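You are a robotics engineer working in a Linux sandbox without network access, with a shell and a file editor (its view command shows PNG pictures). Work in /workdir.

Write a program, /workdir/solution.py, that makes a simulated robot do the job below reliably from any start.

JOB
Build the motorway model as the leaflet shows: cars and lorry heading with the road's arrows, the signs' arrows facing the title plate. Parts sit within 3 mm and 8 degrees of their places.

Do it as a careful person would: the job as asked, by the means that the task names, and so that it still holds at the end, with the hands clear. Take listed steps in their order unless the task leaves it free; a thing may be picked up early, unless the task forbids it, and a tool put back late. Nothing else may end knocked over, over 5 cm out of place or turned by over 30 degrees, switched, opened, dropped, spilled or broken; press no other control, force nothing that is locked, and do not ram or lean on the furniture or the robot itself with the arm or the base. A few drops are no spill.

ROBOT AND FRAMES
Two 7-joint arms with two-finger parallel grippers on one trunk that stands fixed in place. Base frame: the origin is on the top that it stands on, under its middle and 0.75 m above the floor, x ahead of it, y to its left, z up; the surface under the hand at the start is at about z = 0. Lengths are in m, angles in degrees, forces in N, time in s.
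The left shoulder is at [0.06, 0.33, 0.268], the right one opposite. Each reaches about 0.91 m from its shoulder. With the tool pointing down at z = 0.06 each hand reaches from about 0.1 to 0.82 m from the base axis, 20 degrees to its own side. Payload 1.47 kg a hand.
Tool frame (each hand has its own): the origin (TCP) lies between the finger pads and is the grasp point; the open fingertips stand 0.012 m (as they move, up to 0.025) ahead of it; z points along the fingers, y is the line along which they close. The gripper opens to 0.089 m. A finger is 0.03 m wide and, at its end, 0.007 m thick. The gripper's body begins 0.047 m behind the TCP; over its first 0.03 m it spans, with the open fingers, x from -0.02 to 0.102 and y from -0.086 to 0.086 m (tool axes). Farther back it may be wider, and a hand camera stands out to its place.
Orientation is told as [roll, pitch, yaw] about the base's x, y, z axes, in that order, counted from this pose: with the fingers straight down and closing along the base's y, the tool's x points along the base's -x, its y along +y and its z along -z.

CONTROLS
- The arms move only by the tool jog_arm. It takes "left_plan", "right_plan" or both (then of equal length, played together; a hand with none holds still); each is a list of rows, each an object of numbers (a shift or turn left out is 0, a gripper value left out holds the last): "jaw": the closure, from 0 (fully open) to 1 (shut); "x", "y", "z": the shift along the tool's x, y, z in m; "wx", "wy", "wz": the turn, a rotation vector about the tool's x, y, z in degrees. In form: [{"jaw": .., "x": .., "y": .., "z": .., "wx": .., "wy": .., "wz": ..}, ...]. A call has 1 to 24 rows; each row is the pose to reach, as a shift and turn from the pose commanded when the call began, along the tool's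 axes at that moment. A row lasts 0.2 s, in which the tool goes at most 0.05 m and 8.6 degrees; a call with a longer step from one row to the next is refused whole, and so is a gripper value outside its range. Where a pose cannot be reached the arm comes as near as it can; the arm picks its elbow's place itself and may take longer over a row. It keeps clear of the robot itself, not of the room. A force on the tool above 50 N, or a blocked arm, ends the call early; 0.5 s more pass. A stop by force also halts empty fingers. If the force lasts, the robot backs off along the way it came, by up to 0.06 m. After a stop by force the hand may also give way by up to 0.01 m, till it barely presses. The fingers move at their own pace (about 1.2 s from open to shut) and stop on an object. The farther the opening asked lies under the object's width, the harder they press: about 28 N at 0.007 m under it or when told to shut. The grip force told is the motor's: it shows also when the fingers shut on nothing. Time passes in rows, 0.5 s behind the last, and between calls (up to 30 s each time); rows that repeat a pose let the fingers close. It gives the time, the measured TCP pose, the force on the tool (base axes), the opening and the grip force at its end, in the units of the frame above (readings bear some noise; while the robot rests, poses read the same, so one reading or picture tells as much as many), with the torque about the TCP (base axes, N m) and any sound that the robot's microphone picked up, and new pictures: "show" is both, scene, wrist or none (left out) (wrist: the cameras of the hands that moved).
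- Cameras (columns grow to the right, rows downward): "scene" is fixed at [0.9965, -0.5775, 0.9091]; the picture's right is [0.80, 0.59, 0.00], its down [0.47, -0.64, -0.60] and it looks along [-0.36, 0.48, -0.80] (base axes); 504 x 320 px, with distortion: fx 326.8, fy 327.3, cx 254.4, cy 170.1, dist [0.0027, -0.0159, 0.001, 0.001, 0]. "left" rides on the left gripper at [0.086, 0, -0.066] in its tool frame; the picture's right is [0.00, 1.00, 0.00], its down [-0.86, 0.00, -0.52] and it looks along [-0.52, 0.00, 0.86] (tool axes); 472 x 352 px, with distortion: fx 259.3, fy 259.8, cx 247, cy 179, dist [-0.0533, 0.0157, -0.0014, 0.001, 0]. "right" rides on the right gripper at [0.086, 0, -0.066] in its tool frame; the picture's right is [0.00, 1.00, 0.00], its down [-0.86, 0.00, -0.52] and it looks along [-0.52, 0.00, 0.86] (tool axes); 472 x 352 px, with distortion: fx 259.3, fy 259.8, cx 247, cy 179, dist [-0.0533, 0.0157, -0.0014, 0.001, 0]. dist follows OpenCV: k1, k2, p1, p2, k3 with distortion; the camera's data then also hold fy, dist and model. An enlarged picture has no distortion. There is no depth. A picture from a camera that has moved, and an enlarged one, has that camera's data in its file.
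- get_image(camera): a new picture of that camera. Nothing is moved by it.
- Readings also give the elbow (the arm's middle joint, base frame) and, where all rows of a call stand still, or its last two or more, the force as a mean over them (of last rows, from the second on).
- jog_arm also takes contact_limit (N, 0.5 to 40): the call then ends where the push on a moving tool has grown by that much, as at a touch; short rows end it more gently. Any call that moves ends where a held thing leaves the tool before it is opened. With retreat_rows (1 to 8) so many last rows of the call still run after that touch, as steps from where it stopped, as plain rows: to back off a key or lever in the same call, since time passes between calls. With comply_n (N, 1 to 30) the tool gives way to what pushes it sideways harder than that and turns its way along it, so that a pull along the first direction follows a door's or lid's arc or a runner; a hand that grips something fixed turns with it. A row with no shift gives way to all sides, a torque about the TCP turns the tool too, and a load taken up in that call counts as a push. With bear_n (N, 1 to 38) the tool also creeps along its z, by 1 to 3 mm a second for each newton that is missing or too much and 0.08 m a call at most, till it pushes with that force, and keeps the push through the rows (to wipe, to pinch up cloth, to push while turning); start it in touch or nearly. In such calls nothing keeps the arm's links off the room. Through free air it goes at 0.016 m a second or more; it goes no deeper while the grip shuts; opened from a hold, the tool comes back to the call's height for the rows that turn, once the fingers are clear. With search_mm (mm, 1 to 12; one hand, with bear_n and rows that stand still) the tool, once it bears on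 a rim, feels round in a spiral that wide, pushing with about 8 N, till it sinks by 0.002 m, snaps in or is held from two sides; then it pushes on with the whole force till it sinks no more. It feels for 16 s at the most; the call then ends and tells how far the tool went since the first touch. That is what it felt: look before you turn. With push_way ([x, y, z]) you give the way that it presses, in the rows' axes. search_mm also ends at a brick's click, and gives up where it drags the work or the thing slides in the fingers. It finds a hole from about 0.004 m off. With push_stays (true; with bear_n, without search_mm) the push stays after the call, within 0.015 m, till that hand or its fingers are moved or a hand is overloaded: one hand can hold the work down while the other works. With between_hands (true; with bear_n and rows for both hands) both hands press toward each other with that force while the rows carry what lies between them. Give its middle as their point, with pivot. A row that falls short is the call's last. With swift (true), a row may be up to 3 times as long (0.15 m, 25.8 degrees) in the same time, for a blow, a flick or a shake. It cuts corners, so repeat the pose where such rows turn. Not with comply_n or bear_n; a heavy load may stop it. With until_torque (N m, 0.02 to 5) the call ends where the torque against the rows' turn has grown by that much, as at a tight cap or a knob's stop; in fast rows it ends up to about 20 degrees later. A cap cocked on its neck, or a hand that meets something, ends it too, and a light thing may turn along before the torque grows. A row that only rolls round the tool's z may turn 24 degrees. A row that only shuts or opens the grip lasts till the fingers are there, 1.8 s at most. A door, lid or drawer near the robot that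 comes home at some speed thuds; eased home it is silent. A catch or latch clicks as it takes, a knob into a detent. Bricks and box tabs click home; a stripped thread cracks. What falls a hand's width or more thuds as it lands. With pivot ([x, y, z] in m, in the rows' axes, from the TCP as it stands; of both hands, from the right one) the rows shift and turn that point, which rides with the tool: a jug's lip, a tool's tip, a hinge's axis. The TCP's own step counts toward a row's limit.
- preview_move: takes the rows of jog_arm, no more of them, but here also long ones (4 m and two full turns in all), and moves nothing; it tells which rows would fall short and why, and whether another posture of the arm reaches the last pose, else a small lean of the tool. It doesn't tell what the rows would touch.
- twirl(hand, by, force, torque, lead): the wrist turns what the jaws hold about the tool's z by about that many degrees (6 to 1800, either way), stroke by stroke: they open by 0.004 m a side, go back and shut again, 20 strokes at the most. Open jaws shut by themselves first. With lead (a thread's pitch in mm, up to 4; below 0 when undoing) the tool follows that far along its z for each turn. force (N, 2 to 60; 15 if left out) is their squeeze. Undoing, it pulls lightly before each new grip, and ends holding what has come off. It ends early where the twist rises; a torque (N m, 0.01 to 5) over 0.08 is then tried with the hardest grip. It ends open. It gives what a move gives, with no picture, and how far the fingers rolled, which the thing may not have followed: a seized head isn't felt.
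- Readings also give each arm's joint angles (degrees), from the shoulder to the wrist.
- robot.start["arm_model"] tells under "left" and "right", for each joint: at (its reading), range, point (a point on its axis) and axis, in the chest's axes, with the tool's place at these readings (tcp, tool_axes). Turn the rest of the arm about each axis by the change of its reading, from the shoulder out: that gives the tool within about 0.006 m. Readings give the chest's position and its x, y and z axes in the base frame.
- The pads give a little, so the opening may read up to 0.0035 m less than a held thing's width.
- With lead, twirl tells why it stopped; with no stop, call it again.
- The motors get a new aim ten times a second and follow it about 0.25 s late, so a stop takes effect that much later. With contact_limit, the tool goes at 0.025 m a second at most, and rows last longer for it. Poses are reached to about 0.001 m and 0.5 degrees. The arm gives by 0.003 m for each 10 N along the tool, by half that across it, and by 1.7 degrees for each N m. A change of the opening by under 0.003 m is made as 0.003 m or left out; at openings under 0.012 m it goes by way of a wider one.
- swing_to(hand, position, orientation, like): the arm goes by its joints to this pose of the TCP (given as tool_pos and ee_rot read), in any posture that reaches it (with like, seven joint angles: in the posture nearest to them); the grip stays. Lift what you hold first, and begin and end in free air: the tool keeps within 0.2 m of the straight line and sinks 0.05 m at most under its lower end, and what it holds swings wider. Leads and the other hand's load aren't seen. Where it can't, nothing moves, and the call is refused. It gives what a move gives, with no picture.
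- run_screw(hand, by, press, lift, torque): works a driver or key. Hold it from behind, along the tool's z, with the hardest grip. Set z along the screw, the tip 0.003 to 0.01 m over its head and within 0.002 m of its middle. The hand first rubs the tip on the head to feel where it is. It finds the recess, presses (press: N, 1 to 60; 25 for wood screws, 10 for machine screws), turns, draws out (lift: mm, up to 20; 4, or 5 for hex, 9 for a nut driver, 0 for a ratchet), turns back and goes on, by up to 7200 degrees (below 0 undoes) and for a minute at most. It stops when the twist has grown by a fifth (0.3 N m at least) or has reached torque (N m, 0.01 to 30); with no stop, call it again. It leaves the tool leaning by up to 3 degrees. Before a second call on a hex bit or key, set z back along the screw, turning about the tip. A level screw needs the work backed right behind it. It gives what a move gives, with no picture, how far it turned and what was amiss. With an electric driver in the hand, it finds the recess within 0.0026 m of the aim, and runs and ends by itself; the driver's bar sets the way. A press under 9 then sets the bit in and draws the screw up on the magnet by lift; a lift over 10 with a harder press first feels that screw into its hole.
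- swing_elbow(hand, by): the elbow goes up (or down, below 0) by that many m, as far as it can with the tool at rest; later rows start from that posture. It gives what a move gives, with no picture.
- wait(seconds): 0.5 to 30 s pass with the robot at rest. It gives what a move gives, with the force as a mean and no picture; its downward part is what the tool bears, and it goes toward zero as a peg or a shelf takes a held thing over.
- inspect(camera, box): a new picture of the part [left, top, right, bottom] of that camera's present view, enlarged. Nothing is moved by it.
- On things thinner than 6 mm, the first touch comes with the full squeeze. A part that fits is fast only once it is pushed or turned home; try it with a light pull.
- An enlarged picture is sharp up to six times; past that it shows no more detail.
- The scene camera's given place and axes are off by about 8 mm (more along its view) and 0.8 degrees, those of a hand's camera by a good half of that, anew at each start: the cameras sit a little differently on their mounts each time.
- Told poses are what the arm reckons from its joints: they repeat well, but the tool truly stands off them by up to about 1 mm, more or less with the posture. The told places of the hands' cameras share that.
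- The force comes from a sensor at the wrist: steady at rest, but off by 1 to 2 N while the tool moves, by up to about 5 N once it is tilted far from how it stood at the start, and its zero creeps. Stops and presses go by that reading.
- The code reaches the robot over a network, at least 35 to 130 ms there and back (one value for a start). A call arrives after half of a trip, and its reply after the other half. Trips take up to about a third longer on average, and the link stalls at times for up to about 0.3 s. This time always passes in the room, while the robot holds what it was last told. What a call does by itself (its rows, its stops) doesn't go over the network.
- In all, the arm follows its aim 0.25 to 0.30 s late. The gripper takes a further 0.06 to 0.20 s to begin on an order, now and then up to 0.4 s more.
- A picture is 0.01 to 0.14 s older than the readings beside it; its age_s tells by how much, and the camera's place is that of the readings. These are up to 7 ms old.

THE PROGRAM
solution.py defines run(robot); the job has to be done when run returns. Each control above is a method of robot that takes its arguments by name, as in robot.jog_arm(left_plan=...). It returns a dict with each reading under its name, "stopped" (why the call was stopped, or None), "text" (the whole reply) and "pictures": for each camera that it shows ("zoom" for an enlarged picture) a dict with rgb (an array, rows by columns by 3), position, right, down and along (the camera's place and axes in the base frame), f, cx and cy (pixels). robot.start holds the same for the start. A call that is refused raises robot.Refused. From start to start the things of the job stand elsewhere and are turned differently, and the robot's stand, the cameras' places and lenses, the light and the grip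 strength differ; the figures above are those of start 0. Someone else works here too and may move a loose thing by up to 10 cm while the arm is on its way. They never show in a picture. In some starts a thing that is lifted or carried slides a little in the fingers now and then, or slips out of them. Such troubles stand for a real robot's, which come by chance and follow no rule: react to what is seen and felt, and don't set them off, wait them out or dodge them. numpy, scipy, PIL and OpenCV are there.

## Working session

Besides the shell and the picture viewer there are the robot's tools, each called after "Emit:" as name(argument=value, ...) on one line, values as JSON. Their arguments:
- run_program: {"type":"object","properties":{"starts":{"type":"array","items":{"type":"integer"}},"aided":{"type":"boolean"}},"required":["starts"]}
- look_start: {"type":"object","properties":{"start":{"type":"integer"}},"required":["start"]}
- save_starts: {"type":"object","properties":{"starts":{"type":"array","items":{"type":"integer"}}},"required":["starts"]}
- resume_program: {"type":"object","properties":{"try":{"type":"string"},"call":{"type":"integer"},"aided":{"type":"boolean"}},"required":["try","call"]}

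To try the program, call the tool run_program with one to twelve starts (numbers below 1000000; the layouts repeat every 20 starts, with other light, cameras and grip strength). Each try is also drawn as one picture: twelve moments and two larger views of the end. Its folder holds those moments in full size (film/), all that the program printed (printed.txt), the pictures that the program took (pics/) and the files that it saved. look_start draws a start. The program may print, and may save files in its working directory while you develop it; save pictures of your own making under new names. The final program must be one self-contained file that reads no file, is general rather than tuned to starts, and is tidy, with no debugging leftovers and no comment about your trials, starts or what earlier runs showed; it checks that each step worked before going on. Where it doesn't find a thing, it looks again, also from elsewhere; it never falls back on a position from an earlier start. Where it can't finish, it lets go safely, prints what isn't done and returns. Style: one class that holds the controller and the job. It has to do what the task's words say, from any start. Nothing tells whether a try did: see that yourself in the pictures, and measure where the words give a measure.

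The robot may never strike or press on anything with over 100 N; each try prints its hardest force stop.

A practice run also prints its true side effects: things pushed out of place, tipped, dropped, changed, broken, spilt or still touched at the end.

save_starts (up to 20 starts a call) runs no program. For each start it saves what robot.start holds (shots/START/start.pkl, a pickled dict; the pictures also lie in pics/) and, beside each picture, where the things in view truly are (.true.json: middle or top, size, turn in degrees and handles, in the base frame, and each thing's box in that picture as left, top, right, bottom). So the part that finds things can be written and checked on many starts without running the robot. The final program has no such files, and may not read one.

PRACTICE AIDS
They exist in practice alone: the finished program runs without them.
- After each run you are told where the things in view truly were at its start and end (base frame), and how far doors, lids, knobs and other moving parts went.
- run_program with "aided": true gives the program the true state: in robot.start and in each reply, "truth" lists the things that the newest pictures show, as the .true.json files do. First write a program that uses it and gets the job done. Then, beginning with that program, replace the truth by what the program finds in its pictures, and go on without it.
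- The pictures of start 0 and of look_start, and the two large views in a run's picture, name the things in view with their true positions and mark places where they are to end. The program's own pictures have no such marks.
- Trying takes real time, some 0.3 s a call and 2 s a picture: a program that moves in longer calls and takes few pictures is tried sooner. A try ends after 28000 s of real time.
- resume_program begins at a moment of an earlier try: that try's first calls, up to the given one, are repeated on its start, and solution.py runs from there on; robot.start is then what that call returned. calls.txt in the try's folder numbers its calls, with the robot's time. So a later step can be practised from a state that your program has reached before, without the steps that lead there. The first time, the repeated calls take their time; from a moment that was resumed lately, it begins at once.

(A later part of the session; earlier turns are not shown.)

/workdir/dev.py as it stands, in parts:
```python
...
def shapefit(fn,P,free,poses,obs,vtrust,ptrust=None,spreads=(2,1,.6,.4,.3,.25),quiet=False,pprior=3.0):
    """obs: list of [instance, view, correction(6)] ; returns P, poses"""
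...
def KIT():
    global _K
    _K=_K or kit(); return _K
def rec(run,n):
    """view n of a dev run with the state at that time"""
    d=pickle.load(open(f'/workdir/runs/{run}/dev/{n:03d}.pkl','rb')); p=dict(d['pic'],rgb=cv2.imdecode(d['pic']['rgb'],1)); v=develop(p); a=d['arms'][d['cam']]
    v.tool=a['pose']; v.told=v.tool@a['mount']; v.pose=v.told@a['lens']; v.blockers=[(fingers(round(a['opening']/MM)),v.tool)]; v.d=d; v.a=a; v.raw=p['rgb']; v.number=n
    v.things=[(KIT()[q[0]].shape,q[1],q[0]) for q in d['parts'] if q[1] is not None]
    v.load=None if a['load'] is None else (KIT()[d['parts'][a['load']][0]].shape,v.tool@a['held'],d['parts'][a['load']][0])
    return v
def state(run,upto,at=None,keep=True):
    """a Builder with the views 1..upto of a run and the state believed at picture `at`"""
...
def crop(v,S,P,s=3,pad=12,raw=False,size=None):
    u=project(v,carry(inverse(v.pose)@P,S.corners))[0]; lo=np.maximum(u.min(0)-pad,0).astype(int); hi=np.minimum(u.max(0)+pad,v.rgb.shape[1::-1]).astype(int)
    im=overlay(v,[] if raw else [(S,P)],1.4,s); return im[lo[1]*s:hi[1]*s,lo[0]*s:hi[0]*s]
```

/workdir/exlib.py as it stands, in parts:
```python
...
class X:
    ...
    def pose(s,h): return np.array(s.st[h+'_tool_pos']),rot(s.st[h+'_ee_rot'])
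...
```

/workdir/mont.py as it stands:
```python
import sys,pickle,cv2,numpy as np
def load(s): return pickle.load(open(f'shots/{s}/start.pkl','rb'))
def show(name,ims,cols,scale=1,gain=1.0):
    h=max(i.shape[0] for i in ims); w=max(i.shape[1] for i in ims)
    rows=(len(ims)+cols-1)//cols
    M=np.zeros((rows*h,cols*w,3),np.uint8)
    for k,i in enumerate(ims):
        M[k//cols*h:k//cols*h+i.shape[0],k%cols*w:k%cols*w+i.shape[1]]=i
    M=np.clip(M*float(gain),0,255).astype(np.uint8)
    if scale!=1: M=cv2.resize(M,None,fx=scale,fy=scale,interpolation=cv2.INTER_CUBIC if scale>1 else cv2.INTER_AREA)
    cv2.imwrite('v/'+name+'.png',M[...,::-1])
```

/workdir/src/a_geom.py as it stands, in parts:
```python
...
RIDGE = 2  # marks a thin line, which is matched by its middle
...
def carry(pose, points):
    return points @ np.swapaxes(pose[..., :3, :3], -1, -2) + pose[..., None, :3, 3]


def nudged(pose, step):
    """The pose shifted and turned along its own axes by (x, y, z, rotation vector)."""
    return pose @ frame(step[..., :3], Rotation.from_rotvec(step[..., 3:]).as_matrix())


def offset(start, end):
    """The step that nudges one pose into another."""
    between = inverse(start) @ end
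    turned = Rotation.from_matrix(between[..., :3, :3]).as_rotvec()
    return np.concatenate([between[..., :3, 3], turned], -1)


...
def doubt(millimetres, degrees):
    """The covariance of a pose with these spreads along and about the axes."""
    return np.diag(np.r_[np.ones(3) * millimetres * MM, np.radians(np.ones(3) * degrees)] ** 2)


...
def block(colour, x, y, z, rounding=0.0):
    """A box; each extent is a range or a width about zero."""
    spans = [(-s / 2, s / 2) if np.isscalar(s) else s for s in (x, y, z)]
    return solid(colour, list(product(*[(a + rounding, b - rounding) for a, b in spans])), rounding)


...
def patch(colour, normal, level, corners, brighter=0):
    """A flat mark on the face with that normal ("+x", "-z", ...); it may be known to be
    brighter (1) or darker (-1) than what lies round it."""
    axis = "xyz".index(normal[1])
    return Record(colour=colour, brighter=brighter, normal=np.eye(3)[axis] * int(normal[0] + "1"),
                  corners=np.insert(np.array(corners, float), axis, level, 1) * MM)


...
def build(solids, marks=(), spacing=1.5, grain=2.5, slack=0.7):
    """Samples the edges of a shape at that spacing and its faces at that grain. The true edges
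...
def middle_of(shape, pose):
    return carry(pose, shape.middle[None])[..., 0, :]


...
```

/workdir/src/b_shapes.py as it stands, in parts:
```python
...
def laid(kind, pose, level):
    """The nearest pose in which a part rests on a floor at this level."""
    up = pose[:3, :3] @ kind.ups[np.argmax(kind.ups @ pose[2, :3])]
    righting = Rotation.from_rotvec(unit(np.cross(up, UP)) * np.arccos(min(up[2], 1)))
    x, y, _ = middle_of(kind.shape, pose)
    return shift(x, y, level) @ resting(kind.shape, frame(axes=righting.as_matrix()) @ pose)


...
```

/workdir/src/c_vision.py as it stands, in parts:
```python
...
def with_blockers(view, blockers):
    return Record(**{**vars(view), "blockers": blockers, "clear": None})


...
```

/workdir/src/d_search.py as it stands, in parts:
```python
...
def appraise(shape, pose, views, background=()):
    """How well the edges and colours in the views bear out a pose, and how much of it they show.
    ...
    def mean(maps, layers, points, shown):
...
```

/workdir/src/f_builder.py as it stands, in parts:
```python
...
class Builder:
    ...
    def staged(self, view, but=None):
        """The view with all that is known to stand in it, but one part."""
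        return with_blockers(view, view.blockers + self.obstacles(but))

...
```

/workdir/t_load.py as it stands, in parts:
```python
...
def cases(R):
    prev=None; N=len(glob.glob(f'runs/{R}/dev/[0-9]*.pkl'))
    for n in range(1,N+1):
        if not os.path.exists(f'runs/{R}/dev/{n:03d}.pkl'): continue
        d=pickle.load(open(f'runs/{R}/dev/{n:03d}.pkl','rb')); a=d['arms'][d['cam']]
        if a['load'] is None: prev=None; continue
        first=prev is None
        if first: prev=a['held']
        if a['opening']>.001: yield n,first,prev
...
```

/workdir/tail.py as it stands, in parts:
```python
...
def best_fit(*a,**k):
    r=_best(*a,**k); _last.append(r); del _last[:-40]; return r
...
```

View /workdir/v/a.png

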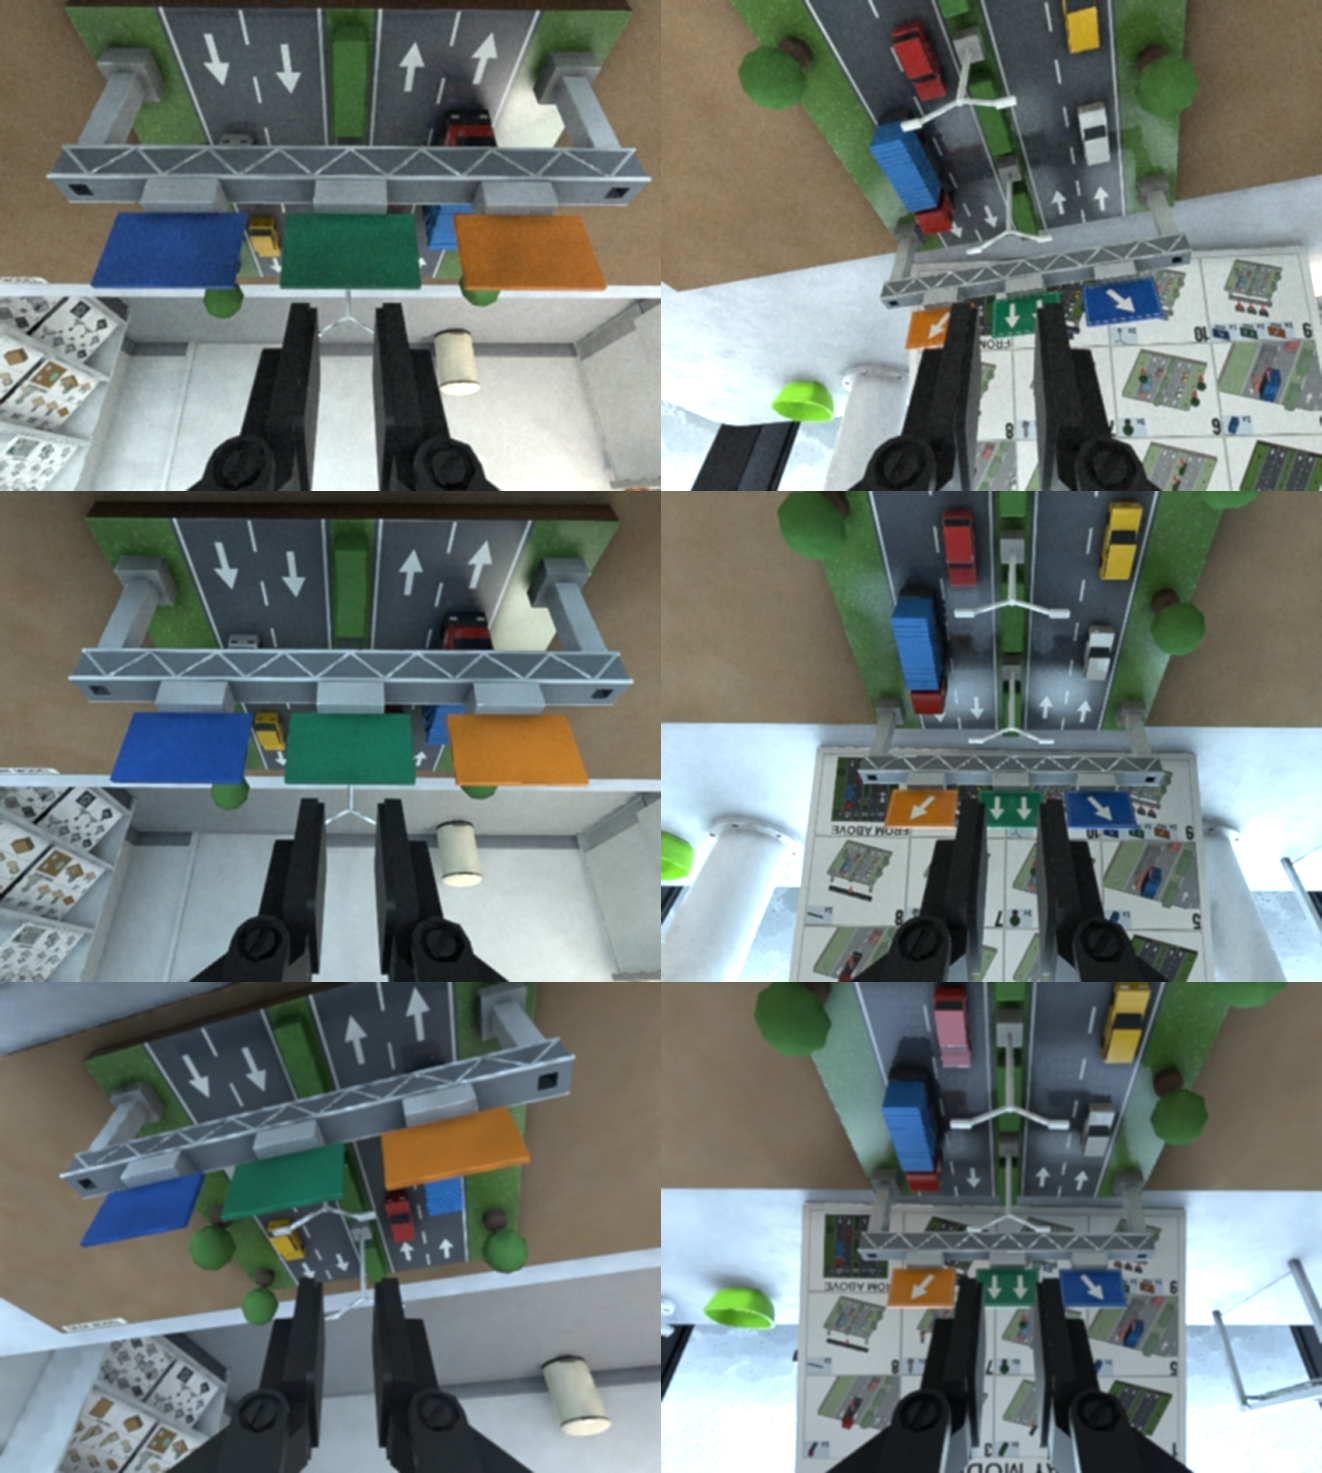

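```bash
cd /workdir; cat > t1.py <<'EOF'
from dev import *
R='015_start26'; K=KIT()['green sign']; S=K.shape; ims=[]
for n in (80,81,83,84,85,87,88,92,95,96,112):
    b=state(R,n); v=b.views[-1]; part=[p for p in b.parts if p.name=='green sign'][0]
    P=part.pose
    if P is None: continue
    views=[b.staged(v,part)]
    free=best_fit(S,[P],views,(4,4,1.5),(5,5,10),(3,2,1.2,.7,.5))
    out='%d free %.2f low %.1f ang %.1f |'%(n,free.score,carry(free.pose,S.corners)[:,2].min()*1e3,np.degrees(np.arccos(free.pose[2,2])))
    lev=0.006 if n>81 else 0
    for f in (1,.3,.1):
        r=best_fit(S,[laid(K,free.pose,lev)],views,(4,4,f),(f,f,10),(3,1.8,1,.6,.5))
        out+=' f%.1f %.2f low %.1f ang %.1f xy %s|'%(f,r.score,carry(r.pose,S.corners)[:,2].min()*1e3,np.degrees(np.arccos(r.pose[2,2])),(middle_of(S,r.pose)[:2]*1e3).round(1))
    print(out); ims.append(crop(v,S,r.pose,3,20))
show('a',ims,4)
EOF
python3 t1.py; grep -n "Setback" -B6 -A3 runs/015_start39/printed.txt | cut -c1-170 | sed -n 1,110p
```

```text
80 free 0.76 low -3.1 ang 102.6 | f1.0 0.77 low -1.2 ang 101.5 xy [ 564.7 -518.8]| f0.3 0.75 low -0.1 ang 101.1 xy [ 564.9 -519. ]| f0.1 0.75 low -0.0 ang 101.0 xy [ 564.9 -519. ]|
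81 free 0.74 low 0.3 ang 99.7 | f1.0 0.75 low 0.2 ang 99.8 xy [ 565.6 -519.9]| f0.3 0.75 low 0.1 ang 100.8 xy [ 565.5 -520.2]| f0.1 0.72 low 0.0 ang 101.0 xy [ 565.5 -520.2]|
83 free 0.48 low 5.8 ang 99.0 | f1.0 0.49 low 6.1 ang 99.6 xy [ 502.6 -330. ]| f0.3 0.40 low 6.0 ang 101.0 xy [ 502.7 -330. ]| f0.1 0.40 low 6.0 ang 101.0 xy [ 502.7 -330. ]|
84 free 0.71 low 3.5 ang 103.3 | f1.0 0.75 low 4.4 ang 101.6 xy [ 503.9 -329.8]| f0.3 0.73 low 5.9 ang 101.0 xy [ 503.5 -329.9]| f0.1 0.74 low 6.0 ang 101.0 xy [ 503.3 -330. ]|
85 free 0.67 low 5.2 ang 98.5 | f1.0 0.55 low 5.9 ang 100.5 xy [ 502.6 -330.1]| f0.3 0.54 low 5.9 ang 101.1 xy [ 502.7 -330. ]| f0.1 0.55 low 6.0 ang 101.0 xy [ 502.8 -329.9]|
87 free 0.73 low 6.3 ang 99.1 | f1.0 0.72 low 6.1 ang 100.8 xy [ 542.8 -269.6]| f0.3 0.72 low 6.0 ang 100.9 xy [ 542.8 -269.7]| f0.1 0.72 low 6.0 ang 101.0 xy [ 542.8 -269.7]|
88 free 0.72 low 2.4 ang 106.1 | f1.0 0.72 low 5.1 ang 101.4 xy [ 543.  -269.2]| f0.3 0.73 low 5.9 ang 101.1 xy [ 542.8 -269.5]| f0.1 0.65 low 6.0 ang 101.0 xy [ 543.1 -269.1]|
92 free 0.77 low 4.8 ang 103.3 | f1.0 0.76 low 5.4 ang 100.7 xy [ 545.4 -269.6]| f0.3 0.75 low 5.8 ang 100.9 xy [ 544.7 -269.6]| f0.1 0.74 low 6.0 ang 101.0 xy [ 544.6 -269.7]|
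95 free 0.71 low 5.6 ang 97.9 | f1.0 0.55 low 5.1 ang 101.5 xy [ 502.6 -390.6]| f0.3 0.55 low 5.9 ang 101.1 xy [ 502.7 -390.6]| f0.1 0.55 low 6.0 ang 101.0 xy [ 502.7 -390.5]|
96 free 0.69 low 3.3 ang 103.4 | f1.0 0.75 low 4.4 ang 101.6 xy [ 504.3 -390.4]| f0.3 0.71 low 5.9 ang 101.0 xy [ 504.1 -390.5]| f0.1 0.69 low 6.0 ang 101.0 xy [ 504.1 -390.5]|
112 free 0.72 low 3.3 ang 103.2 | f1.0 0.74 low 5.0 ang 101.3 xy [ 541.7 -270.6]| f0.3 0.71 low 5.9 ang 101.0 xy [ 541.5 -270.7]| f0.1 0.68 low 6.0 ang 101.0 xy [ 541.5 -270.7]|
17- recheck p23 0.80 (0.9 -1.0 0.0 | -0.0 -0.0 0.3)
18-  ways 0.67/up1/m0.00 0.63/up0/m-1.00 0.63/up0/m-1.00 0.63/up-1/m-1.00 [23, 22, 15, 13]
19- ident hedge 2 looks (392.3 107.7 5.8 | 0.0 -0.0 100.4)
20-  ways 0.70/up1/m0.00 0.70/up0/m0.00 0.70/up0/m0.00 0.70/up-1/m-1.00 [22, 12, 15, 2]
21- recheck p24 0.73 (-1.3 0.5 0.2 | 0.0 -0.0 0.1)
22-  ways 0.70/up1/m0.00 0.73/up0/m-1.00 0.73/up0/m0.00 0.73/up-1/m-1.00 [24, 22, 12, 15]
23:Setback: no pose to go to
24-  ways 0.70/up1/m0.00 0.73/up0/m-1.00 0.73/up0/m0.00 0.73/up-1/m-1.00 [24, 22, 12, 15]
25:Setback: no pose to go to
26-  ways 0.70/up1/m0.00 0.73/up0/m-1.00 0.73/up0/m0.00 0.73/up-1/m-1.00 [24, 22, 12, 15]
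27:Setback: no pose to go to
28-  ways 0.70/up1/m0.00 0.73/up0/m-1.00 0.73/up0/m0.00 0.73/up-1/m-1.00 [24, 22, 12, 15]
29- ident hedge 1 looks (209.2 222.5 -0.2 | 0.0 -0.0 138.7)
30-  ways 0.62/up1/m0.00 0.62/up0/m0.00 0.62/up0/m0.00 0.62/up-1/m-1.00 [24, 22, 12, 15]
--
44- sits hedge True home 0.67 (-0.2 0.1 -0.2 | 0.0 -0.0 0.0) other 0.68 (-0.5 -0.6 -1.2 | 0.1 -2.9 179.1)
45--- call 106 real 562
46-t206 p30 plan hedge left cost 1.7 w16 tilt 0>0  0.1s
47- recheck p30 0.86 (0.7 -1.0 0.2 | -0.0 0.0 -0.0)
48- find 1 views 1s: hedge 439,177,101/0
49- recheck p31 -0.15 (59.0 -58.0 0.1 | -0.0 0.0 1.2)
50:Setback: the hedge does not lie as it did
51--- call 117 real 581
52-  ways 0.80/up1/m0.00 0.80/up0/m0.00 0.80/up0/m0.00 0.80/up-1/m-1.00 [31]
53- recheck p32 0.82 (-0.3 1.0 -0.0 | 0.0 -0.0 -0.1)
--
67- sits hedge True home 0.71 (-0.1 -0.0 -0.0 | 0.0 -0.0 0.1) other 0.70 (-0.2 0.3 -0.5 | 1.3 0.1 0.1)
68--- call 142 real 678
69-t262 p37 plan hedge left cost 5.2 w16 tilt 30>30  0.6s
70- recheck p37 0.79 (-0.4 -0.8 0.1 | -0.0 -0.0 -0.2)
71- load w15.8 0.23 0.40 0.63 (-0.6 2.2 0.8 | -8.5 -0.1 0.0) dz 0.8
72- base sup 0.87 (0.5 0.1 0.5 | 0.1 0.0 0.1)
73:Setback: the hedge has slid too far in the fingers
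74--- call 154 real 733
75-  #158 jog_arm {'contact_limit': 5} z 41.2 F [-0.8, 0.3, -0.6] stop: stopped in row 12 (left hand): the force on the tool changed by as much as was asked; the commande
76- lowered -1.4 [-0.1 -0.2]
77- let go [-0.1 -0.2 -1.4]
78:Setback: no way to bring the hedge
79--- call 162 real 767
80- find 2 views 1s: hedge 389,146,150/0
81-  ways 0.72/up1/m0.00 0.72/up0/m0.00 0.72/up0/m0.00 0.72/up-1/m-1.00 [41, 40]
--
153-  ways 0.70/up1/m0.00 0.66/up0/m0.00 0.67/up0/m0.00 0.70/up-1/m-1.00 [62, 59, 61, 60]
154- ident container 4 looks (614.3 339.0 6.9 | 0.0 -0.6 102.5)
155-t497 p63 plan container left cost 1.0 w23 tilt 0>0  0.5s
156- recheck p63 0.70 (-0.8 -0.5 -0.5 | -0.3 0.7 0.3)
157-  #288 jog_arm {} z 145.4 F [-0.5, 0.4, -0.1] stop: stopped in row 5 (left hand): the held thing left the tool; the commanded pose is now the measured one
158- load w0.0 0.04 0.07 0.09 (0.0 0.0 0.0 | 0.0 0.0 0.0) dz 0.0
159:Setback: the container has slipped out of the fingers
160--- call 290 real 1186
161- find 2 views 3s: container 610,338,102/1
162-  ways 0.70/up1/m0.00 0.46/up0/m0.00 0.45/up0/m0.00 0.70/up-1/m-1.00 [66, 65]
--
227- base sup 0.93 (-0.2 0.3 0.1 | 0.0 -0.0 0.1)
228- sits post True home 0.53 (0.0 -0.2 0.0 | -0.0 0.1 0.5) other 0.53 (-0.1 -1.1 2.2 | 0.5 0.1 1.0)
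229--- call 408 real 1501
230- ident beam 0 looks (313.3 -405.3 6.4 | 0.2 -0.2 130.9)
231-t695 p86 plan beam right cost 1.3 w15 tilt 0>0  0.7s
232- recheck p86 0.67 (0.9 -1.8 -1.5 | -1.0 -0.4 0.1)
233:Setback: the beam needs another grip
234--- call 413 real 1511
235-t703 p87 plan beam right cost 1.7 w15 tilt 0>0  0.2s
236- recheck p87 0.76 (-1.3 0.1 1.0 | 0.2 0.5 0.1)
```

View /workdir/v/a.png

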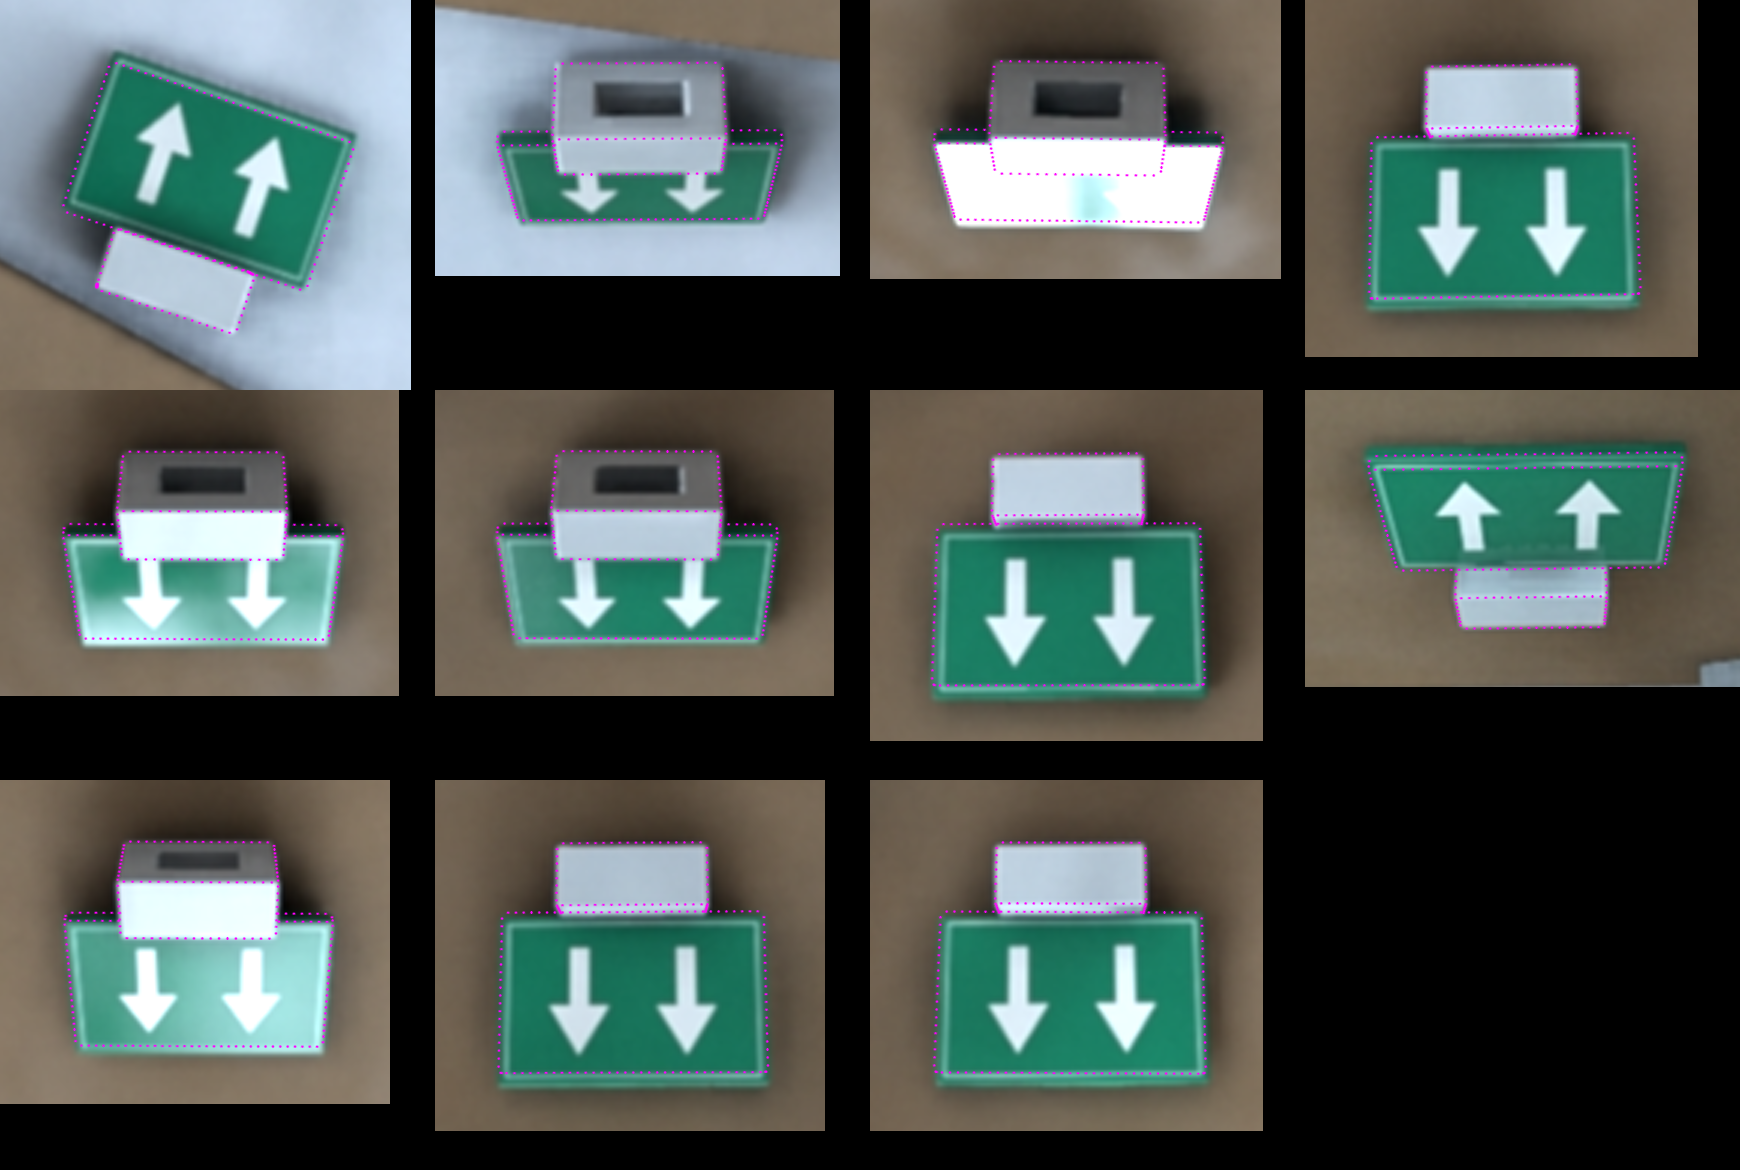

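```bash
cd /workdir; sed -n '/^def patch/,/^def resting/p' src/a_geom.py; cat > t1.py <<'EOF'
from dev import *
R='015_start26'; K=KIT()['green sign']
def mk(P):
    i=P['inset']; c=[(-25+i,P['b']+i),(25-i,P['b']+i),(25-i,P['top']-i),(-25+i,P['top']-i)]
    return build([block("grey", 28, P['fw'], (0, P['fh']), 0.4), block('teal', 50, P['t'], (P['b'], P['top']), 0.4)],[patch('white','-y',-P['t']/2,[c[k-1],c[k]],RIDGE) for k in range(4)])
P0=dict(inset=1.5,top=42.3,t=3,fw=15,fh=12,b=12)
obs=[]; poses={}
groups={80:0,81:0,83:1,84:1,85:1,87:2,88:2,89:2,91:3,92:3,93:3,95:4,96:4,97:4,111:5,112:5}
for n,g in groups.items():
    b=state(R,n); v=b.views[-1]; part=[p for p in b.parts if p.name=='green sign'][0]; P=part.pose
    if P is None: continue
    v=b.staged(v,part); S=mk(P0)
    if n==80: P=max([P,P@K.alike[1]],key=lambda T:-T[2,1])
    r=best_fit(S,[laid(K,P,.006 if n>81 else 0)],[v],(4,4,.3),(.3,.3,10),(3,1.8,1,.6,.5))
    free=best_fit(S,[P],[v],(4,4,1.5),(5,5,10),(3,2,1.2,.7,.5))
    print(n,'rest %.2f'%r.score,(middle_of(S,r.pose)[:2]*1e3).round(1),'free %.2f low %.1f ang %.1f'%(free.score,carry(free.pose,S.corners)[:,2].min()*1e3,np.degrees(np.arccos(free.pose[2,2]))))
    poses.setdefault(g,r.pose); obs.append([g,v,offset(poses[g],r.pose)])
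P,poses=shapefit(mk,P0,['inset','top','t','fw','fh','b'],poses,obs,np.linalg.inv(doubt(.8,.3)),spreads=(1,.6,.4,.3,.25))
print([np.degrees(np.arccos(p[2,2])).round(1) for p in poses.values()])
S=mk(P); show('a',[crop(v,S,nudged(poses[g],c),3,20) for g,v,c in obs[:12]],4)
EOF
python3 t1.py
```

```text
def patch(colour, normal, level, corners, brighter=0):
    """A flat mark on the face with that normal ("+x", "-z", ...); it may be known to be
    brighter (1) or darker (-1) than what lies round it."""
    axis = "xyz".index(normal[1])
    return Record(colour=colour, brighter=brighter, normal=np.eye(3)[axis] * int(normal[0] + "1"),
                  corners=np.insert(np.array(corners, float), axis, level, 1) * MM)


def oblong(u, v, width, height):
    return [(u + i * width / 2, v + j * height / 2) for i, j in ((-1, -1), (1, -1), (1, 1), (-1, 1))]


def disc(u, v, radius):
    return [(u + radius * np.cos(a), v + radius * np.sin(a)) for a in np.arange(10) * np.pi / 5]


def inside(planes, points, margin=0.0):
    return (points @ planes[:, :3].T + planes[:, 3]).max(-1) < margin


def hull_edges(body, hull):
    """The edges of a solid with the normals of the two faces that meet there."""
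    for face, others in enumerate(hull.neighbors):
        for corner, other in enumerate(others):
            one, two = hull.equations[[face, other], :3]
            if face < other and one @ two < 0.9999:
                start, end = body.corners[np.delete(hull.simplices[face], corner)]
                sharp = one @ two < 0.85 and body.rounding < 1.1 * MM
                yield start, end, one, two, unit(one + two), body.rounding, sharp, 0


def patch_edges(mark):
    following = np.roll(mark.corners, -1, 0)
    sense = 1 if np.cross(mark.corners, following).sum(0) @ mark.normal >= 0 else -1
    for start, end in zip(mark.corners, following[:1] if len(following) == 2 else following):
        out = sense * unit(np.cross(end - start, mark.normal))
        yield start, end, mark.normal, mark.normal, out, 0.0, True, mark.brighter


def skin(body, hull, spacing):
    """Evenly spread points on a solid, with their normals."""
    corners = body.corners[hull.simplices]
    sides = corners[:, 1:] - corners[:, :1]
    area = np.linalg.norm(np.cross(sides[:, 0], sides[:, 1]), axis=1) / 2
    weight = area + body.rounding * np.linalg.norm(sides, axis=2).max(1) / 2
    index = np.arange(max(int(weight.sum() / spacing ** 2), 4)) + 0.5
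    face = np.searchsorted(np.cumsum(weight) / weight.sum(), index / len(index))
    mix = index[:, None] * [0.754878, 0.569840] % 1
    mix = np.where(mix.sum(1, keepdims=True) > 1, 1 - mix, mix)
    normals = hull.equations[face, :3]
    return corners[face, 0] + (mix[..., None] * sides[face]).sum(1) + body.rounding * normals, normals


def build(solids, marks=(), spacing=1.5, grain=2.5, slack=0.7):
    """Samples the edges of a shape at that spacing and its faces at that grain. The true edges
    may lie off them by the slack."""
    hulls = [ConvexHull(body.corners) for body in solids]
    planes = [np.unique(hull.equations.round(7), axis=0) - [0, 0, 0, body.rounding]
              for body, hull in zip(solids, hulls)]
    edges = [(k, *edge) for k, pair in enumerate(zip(solids, hulls)) for edge in hull_edges(*pair)]
    edges += [(-1, *edge) for mark in marks if mark.brighter != HIDDEN for edge in patch_edges(mark)]
    owner, start, end, one, two, out, rounding, sharp, brighter = map(np.array, zip(*edges))
    counts = np.round(np.linalg.norm(end - start, axis=1) / (spacing * MM) + 0.1).astype(int)
    edge = np.repeat(np.arange(len(edges)), counts)
    part_way = np.concatenate([(np.arange(n) + 0.5) / max(n, 1) for n in counts])[:, None]
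    points, normals, colours = [], [], []
    for k, (body, hull) in enumerate(zip(solids, hulls)):
        spots, facing = skin(body, hull, grain * MM)
        bare = np.ones(len(spots), bool)
        for other in planes[:k] + planes[k + 1:]:
            bare &= ~inside(other, spots + 0.2 * MM * facing)
        paint = np.full(len(spots), body.colour, dtype="U8")
        for mark in (m for m in marks if len(m.corners) > 2):
            flat = np.abs(mark.normal) < 0.5
            border = (mark.corners[:, flat] / MM).astype(np.float32)
            near = (facing @ mark.normal > 0.9) & (np.abs((spots - mark.corners[0]) @ mark.normal) < MM)
            for i in np.flatnonzero(near):
                if cv2.pointPolygonTest(border, tuple(spots[i, flat] / MM), False) > 0:
                    paint[i] = mark.colour
        points.append(spots[bare]), normals.append(facing[bare]), colours.append(paint[bare])
    corners = np.concatenate([body.corners + body.rounding * way for body in solids
                              for way in np.r_[np.eye(3), -np.eye(3)]])
    samples = start[edge] + part_way * (end - start)[edge]
    cloud = np.concatenate([samples + (rounding[:, None] * out)[edge], *points])
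    return Record(
        planes=planes, corners=corners[ConvexHull(corners).vertices],
        box=np.array([[corners.min(0), corners.max(0)]]), size=np.ptp(corners, axis=0),
        middle=(corners.min(0) + corners.max(0)) / 2, slack=slack * MM,
        cloud=cloud[np.unique(np.floor(cloud / (4 * MM)), axis=0, return_index=True)[1]],
        skin=np.concatenate(points), normals=np.concatenate(normals), paint=np.concatenate(colours),
        points=samples, along=unit(end - start)[edge], one=one[edge], two=two[edge], out=out[edge],
        rounding=rounding[edge], sharp=sharp[edge], brighter=brighter[edge], owner=owner[edge])


def middle_of(shape, pose):
    return carry(pose, shape.middle[None])[..., 0, :]


def resting(shape, turned):
80 rest 0.63 [ 565. -519.] free 0.68 low -0.8 ang 101.6
81 rest 0.69 [ 565.6 -520.1] free 0.71 low 0.1 ang 99.6
83 rest 0.30 [ 502.7 -330. ] free 0.33 low 6.3 ang 100.2
84 rest 0.61 [ 503.  -329.9] free 0.59 low 3.4 ang 104.2
85 rest 0.45 [ 502.7 -330. ] free 0.54 low 5.6 ang 98.8
87 rest 0.66 [ 542.8 -269.7] free 0.66 low 6.8 ang 98.8
88 rest 0.67 [ 542.5 -270.3] free 0.64 low 6.3 ang 99.4
89 rest 0.54 [ 542.5 -269.8] free 0.69 low 6.4 ang 98.6
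91 rest 0.68 [ 543.  -269.7] free 0.68 low 6.0 ang 98.4
92 rest 0.70 [ 541.5 -269.5] free 0.77 low 5.2 ang 103.2
93 rest 0.60 [ 542.6 -269.8] free 0.62 low 5.9 ang 98.0
95 rest 0.49 [ 502.7 -390.6] free 0.58 low 5.5 ang 97.8
96 rest 0.70 [ 502.8 -390.5] free 0.60 low 4.8 ang 99.6
97 rest 0.69 [ 503.  -390.1] free 0.69 low 4.0 ang 103.4
111 rest 0.73 [ 541.5 -270.7] free 0.71 low 4.8 ang 102.7
112 rest 0.65 [ 541.1 -271.1] free 0.63 low 5.0 ang 101.7
inset=1.23(0.03), top=43.25(0.08), t=2.88(0.08), fw=14.86(0.09), fh=12.25(0.06), b=12.61(0.05)
support [0.644 0.751 0.887 0.639 0.877 0.846 0.804 0.794 0.844 0.791 0.768 0.743 0.668 0.744 0.797 0.697]
[np.float64(100.3), np.float64(100.6), np.float64(101.2), np.float64(102.0), np.float64(102.5), np.float64(102.6)]
```

View /workdir/v/a.png

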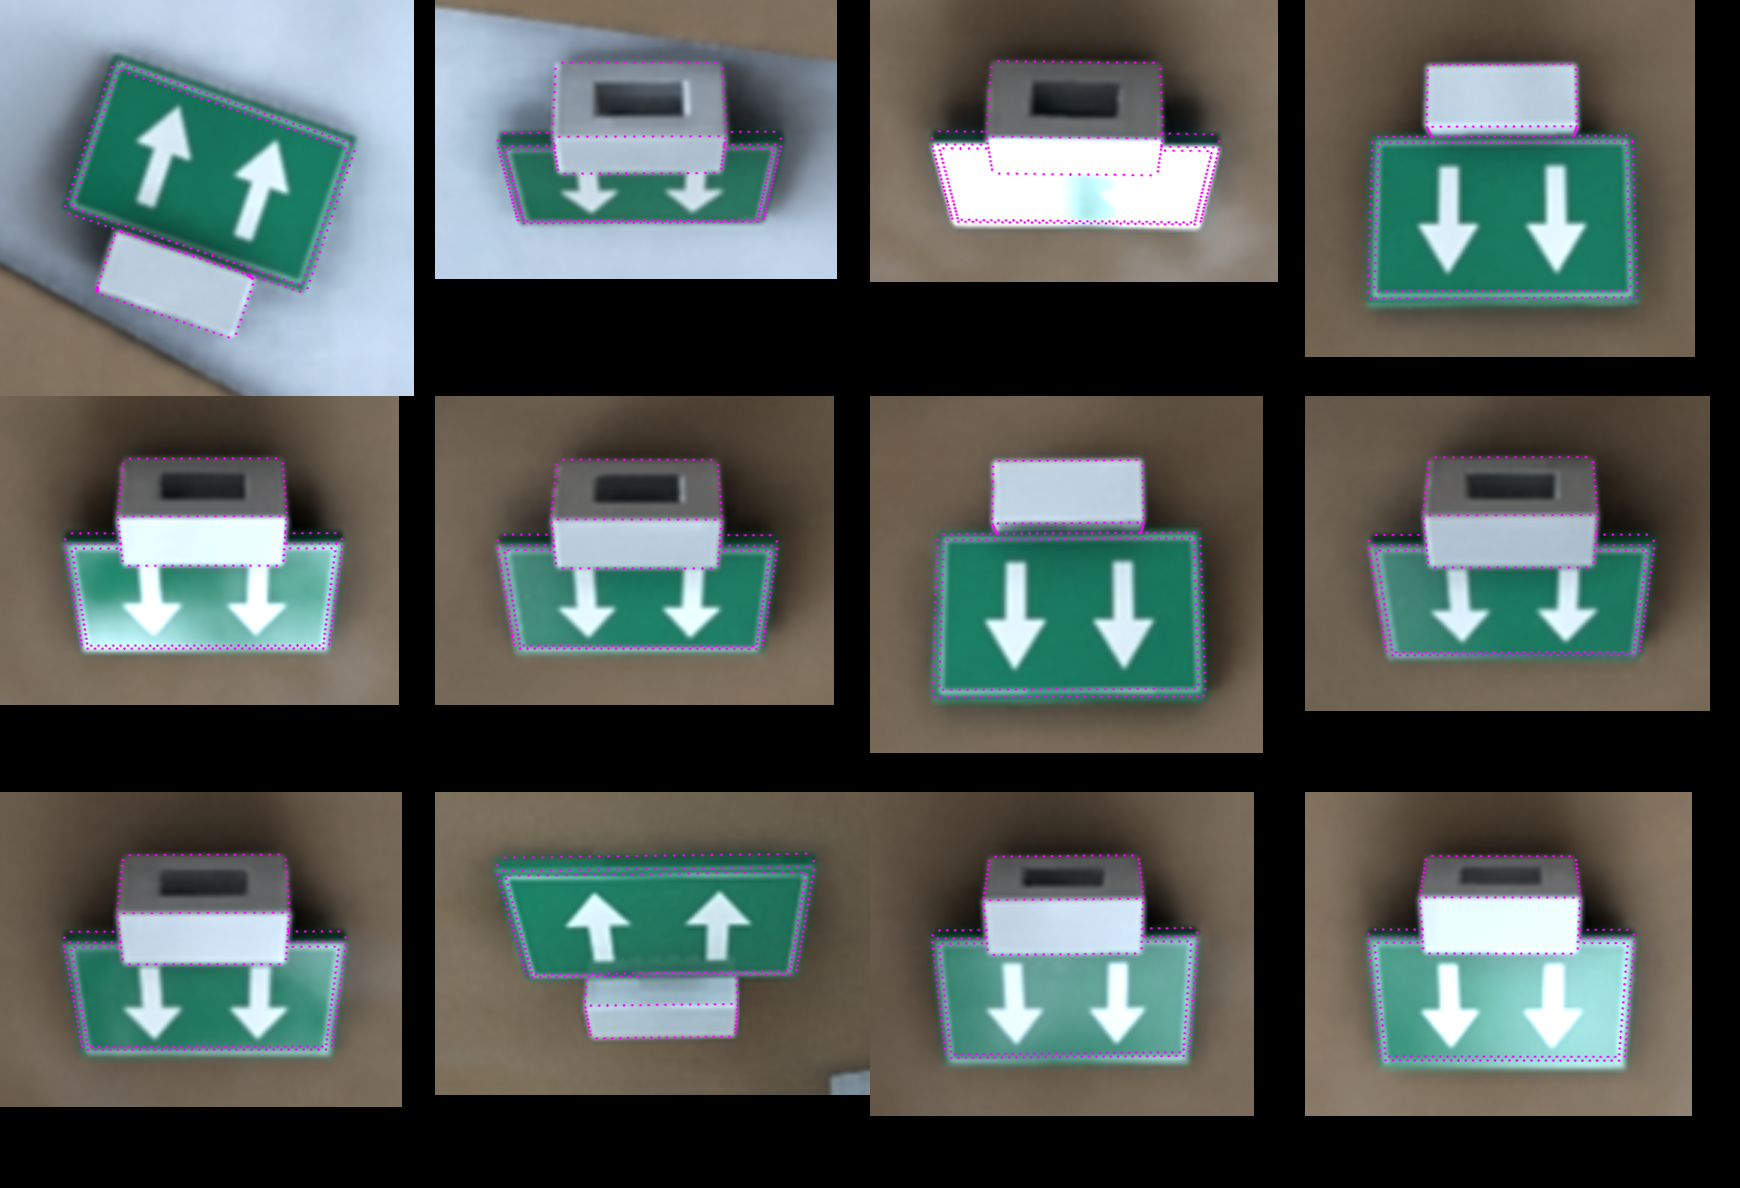

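```bash
cd /workdir; cat > t1.py <<'EOF'
from dev import *
import os
def mk(col,top,inset):
    i=inset; c=[(-25+i,12+i),(25-i,12+i),(25-i,top-i),(-25+i,top-i)]
    return build([block("grey", 28, 15, (0, 12), 0.4), block(col, 50, 3, (12, top), 0.4)],[patch('white','-y',-1.5,[c[k-1],c[k]],RIDGE) for k in range(4)] if inset else ())
M={n+' sign':[mk(c,42.3,0),mk(c,44,0),mk(c,44,1.5)] for n,c in (("blue", "blue"), ("green", "teal"), ("orange", "orange"))}
res={}
for R in sys.argv[1:]:
    N=len(glob.glob(f'runs/{R}/dev/[0-9]*.pkl'))
    for n in range(60,N+1):
        if not os.path.exists(f'runs/{R}/dev/{n:03d}.pkl'): continue
        v=rec(R,n); items=[(q[0],q[1],'placed' if q[2] else 'loose') for q in v.d['parts'] if q[1] is not None and 'sign' in q[0]]
        if v.load and 'sign' in v.load[2]: items=[(v.load[2],v.load[1],'held')]
        elif v.load: continue
        for name,P,st in items:
            d=np.linalg.norm(P[:3,3]-v.pose[:3,3])
            if d>.3: continue
            vs=[with_blockers(v,v.blockers+[(t[0],t[1]) for t in v.things if t[1] is not P])]
            if appraise(M[name][0],P,vs).share<.3: continue
            if st=='loose' and P[2,2]<.5: st='lying'
            elif st=='loose': continue
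            front=(v.pose[:3,3]-P[:3,3])@P[:3,1]<0
            fs=[best_fit(S,[P],vs,(2,2,2),(2,2,2),(2,1.2,.7,.5,.3)) for S in M[name]]
            res.setdefault((st,'front' if front else 'back'),[]).append([[f.score,f.support,*(offset(P,f.pose)[:4]*[1e3,1e3,1e3,57.3])] for f in fs])
for k,r in sorted(res.items()):
    r=np.array(r); print(k,len(r))
    for m in range(3): print('   ',m,r[:,m].mean(0).round(2),'sd',r[:,m,2:].std(0).round(2))
EOF
(OMP_NUM_THREADS=1 python3 t1.py 015_start26 015_start43 015_start39 014_start65 > o0.txt 2>&1 & OMP_NUM_THREADS=1 python3 t1.py 015_start37 014_start30 014_start68 014_start41 013_start45 > o1.txt 2>&1; wait); cat o0.txt; echo; cat o1.txt
```

```text
('held', 'back') 4
    0 [0.61 0.84 0.15 0.25 0.07 0.01] sd [0.73 0.29 0.58 0.25]
    1 [ 0.61  0.85  0.21  0.28 -0.09 -0.03] sd [0.68 0.28 0.58 0.18]
    2 [ 0.61  0.85  0.21  0.28 -0.09 -0.03] sd [0.68 0.28 0.58 0.18]
('held', 'front') 13
    0 [ 0.63  0.86 -0.04 -0.16 -0.23  0.01] sd [0.21 0.48 0.46 1.1 ]
    1 [ 0.61  0.85 -0.03 -0.34 -0.19 -0.46] sd [0.26 0.43 0.45 0.76]
    2 [ 0.53  0.8  -0.05 -0.49 -0.22 -0.09] sd [0.26 0.53 0.58 0.89]
('lying', 'back') 3
    0 [ 0.53  0.69  0.32  0.02 -0.55 -0.46] sd [0.21 0.23 0.21 0.38]
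    1 [ 0.53  0.69  0.   -0.38 -0.33  0.77] sd [0.07 0.11 0.38 0.68]
    2 [ 0.53  0.69  0.   -0.38 -0.33  0.77] sd [0.07 0.11 0.38 0.68]
('lying', 'front') 27
    0 [ 0.68  0.81 -0.02  0.61  0.01  0.19] sd [0.2  0.79 0.58 1.24]
    1 [ 0.72  0.87 -0.   -0.11  0.34 -0.48] sd [0.19 0.61 0.63 0.86]
    2 [ 0.66  0.84 -0.02 -0.36  0.29 -0.29] sd [0.19 0.66 0.6  0.61]
('placed', 'back') 11
    0 [0.58 0.7  0.26 1.41 1.71 1.82] sd [0.82 0.89 0.84 1.35]
    1 [ 0.6   0.76  0.41 -0.76  0.03 -0.23] sd [0.57 0.54 0.21 0.34]
    2 [ 0.6   0.76  0.41 -0.76  0.03 -0.23] sd [0.57 0.54 0.21 0.34]
('placed', 'front') 11
    0 [ 0.53  0.74  0.23 -0.42  0.55  0.  ] sd [0.47 0.49 0.6  0.53]
    1 [ 0.59  0.8   0.02 -0.25  0.13 -0.06] sd [0.35 0.37 0.27 0.57]
    2 [ 0.6   0.74 -0.06 -0.16  0.08  0.24] sd [0.37 0.36 0.28 0.47]

('held', 'back') 4
    0 [ 0.64  0.88  0.52 -0.17  0.31  0.18] sd [0.3  0.21 0.11 0.15]
    1 [ 0.67  0.91  0.41 -0.12  0.25  0.11] sd [0.37 0.19 0.26 0.13]
    2 [ 0.67  0.91  0.41 -0.12  0.25  0.11] sd [0.37 0.19 0.26 0.13]
('held', 'front') 3
    0 [ 0.61  0.86 -0.15  0.13  0.35 -0.32] sd [0.31 0.42 0.26 0.08]
    1 [ 0.66  0.9  -0.22  0.1   0.52 -0.26] sd [0.39 0.4  0.17 0.08]
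    2 [ 0.66  0.9  -0.22  0.1   0.52 -0.26] sd [0.39 0.4  0.17 0.08]
('lying', 'back') 1
    0 [ 0.54  0.77  0.04  0.41 -0.21 -0.61] sd [0. 0. 0. 0.]
    1 [ 0.54  0.76 -0.49  0.07 -0.    1.14] sd [0. 0. 0. 0.]
    2 [ 0.54  0.76 -0.49  0.07 -0.    1.14] sd [0. 0. 0. 0.]
('lying', 'front') 1
    0 [ 0.55  0.73 -1.31 -0.27 -0.16  1.92] sd [0. 0. 0. 0.]
    1 [ 0.55  0.74 -0.04  0.4  -0.04 -0.11] sd [0. 0. 0. 0.]
    2 [ 0.53  0.63  0.06  0.44 -0.01 -0.07] sd [0. 0. 0. 0.]
('placed', 'back') 18
    0 [ 0.62  0.78 -0.   -0.35  0.52  0.2 ] sd [0.53 0.92 0.73 1.27]
    1 [ 0.65  0.83 -0.03 -0.77  0.06 -0.36] sd [0.39 0.45 0.36 0.39]
    2 [ 0.65  0.83 -0.03 -0.77  0.06 -0.36] sd [0.39 0.45 0.36 0.39]
('placed', 'front') 14
    0 [ 0.6   0.79 -0.05  0.18  0.26  0.29] sd [0.53 0.7  0.73 0.4 ]
    1 [ 0.63  0.82 -0.07  0.19  0.16  0.13] sd [0.36 0.48 0.33 0.44]
    2 [ 0.65  0.8  -0.1   0.28  0.03  0.35] sd [0.45 0.39 0.27 0.28]
```

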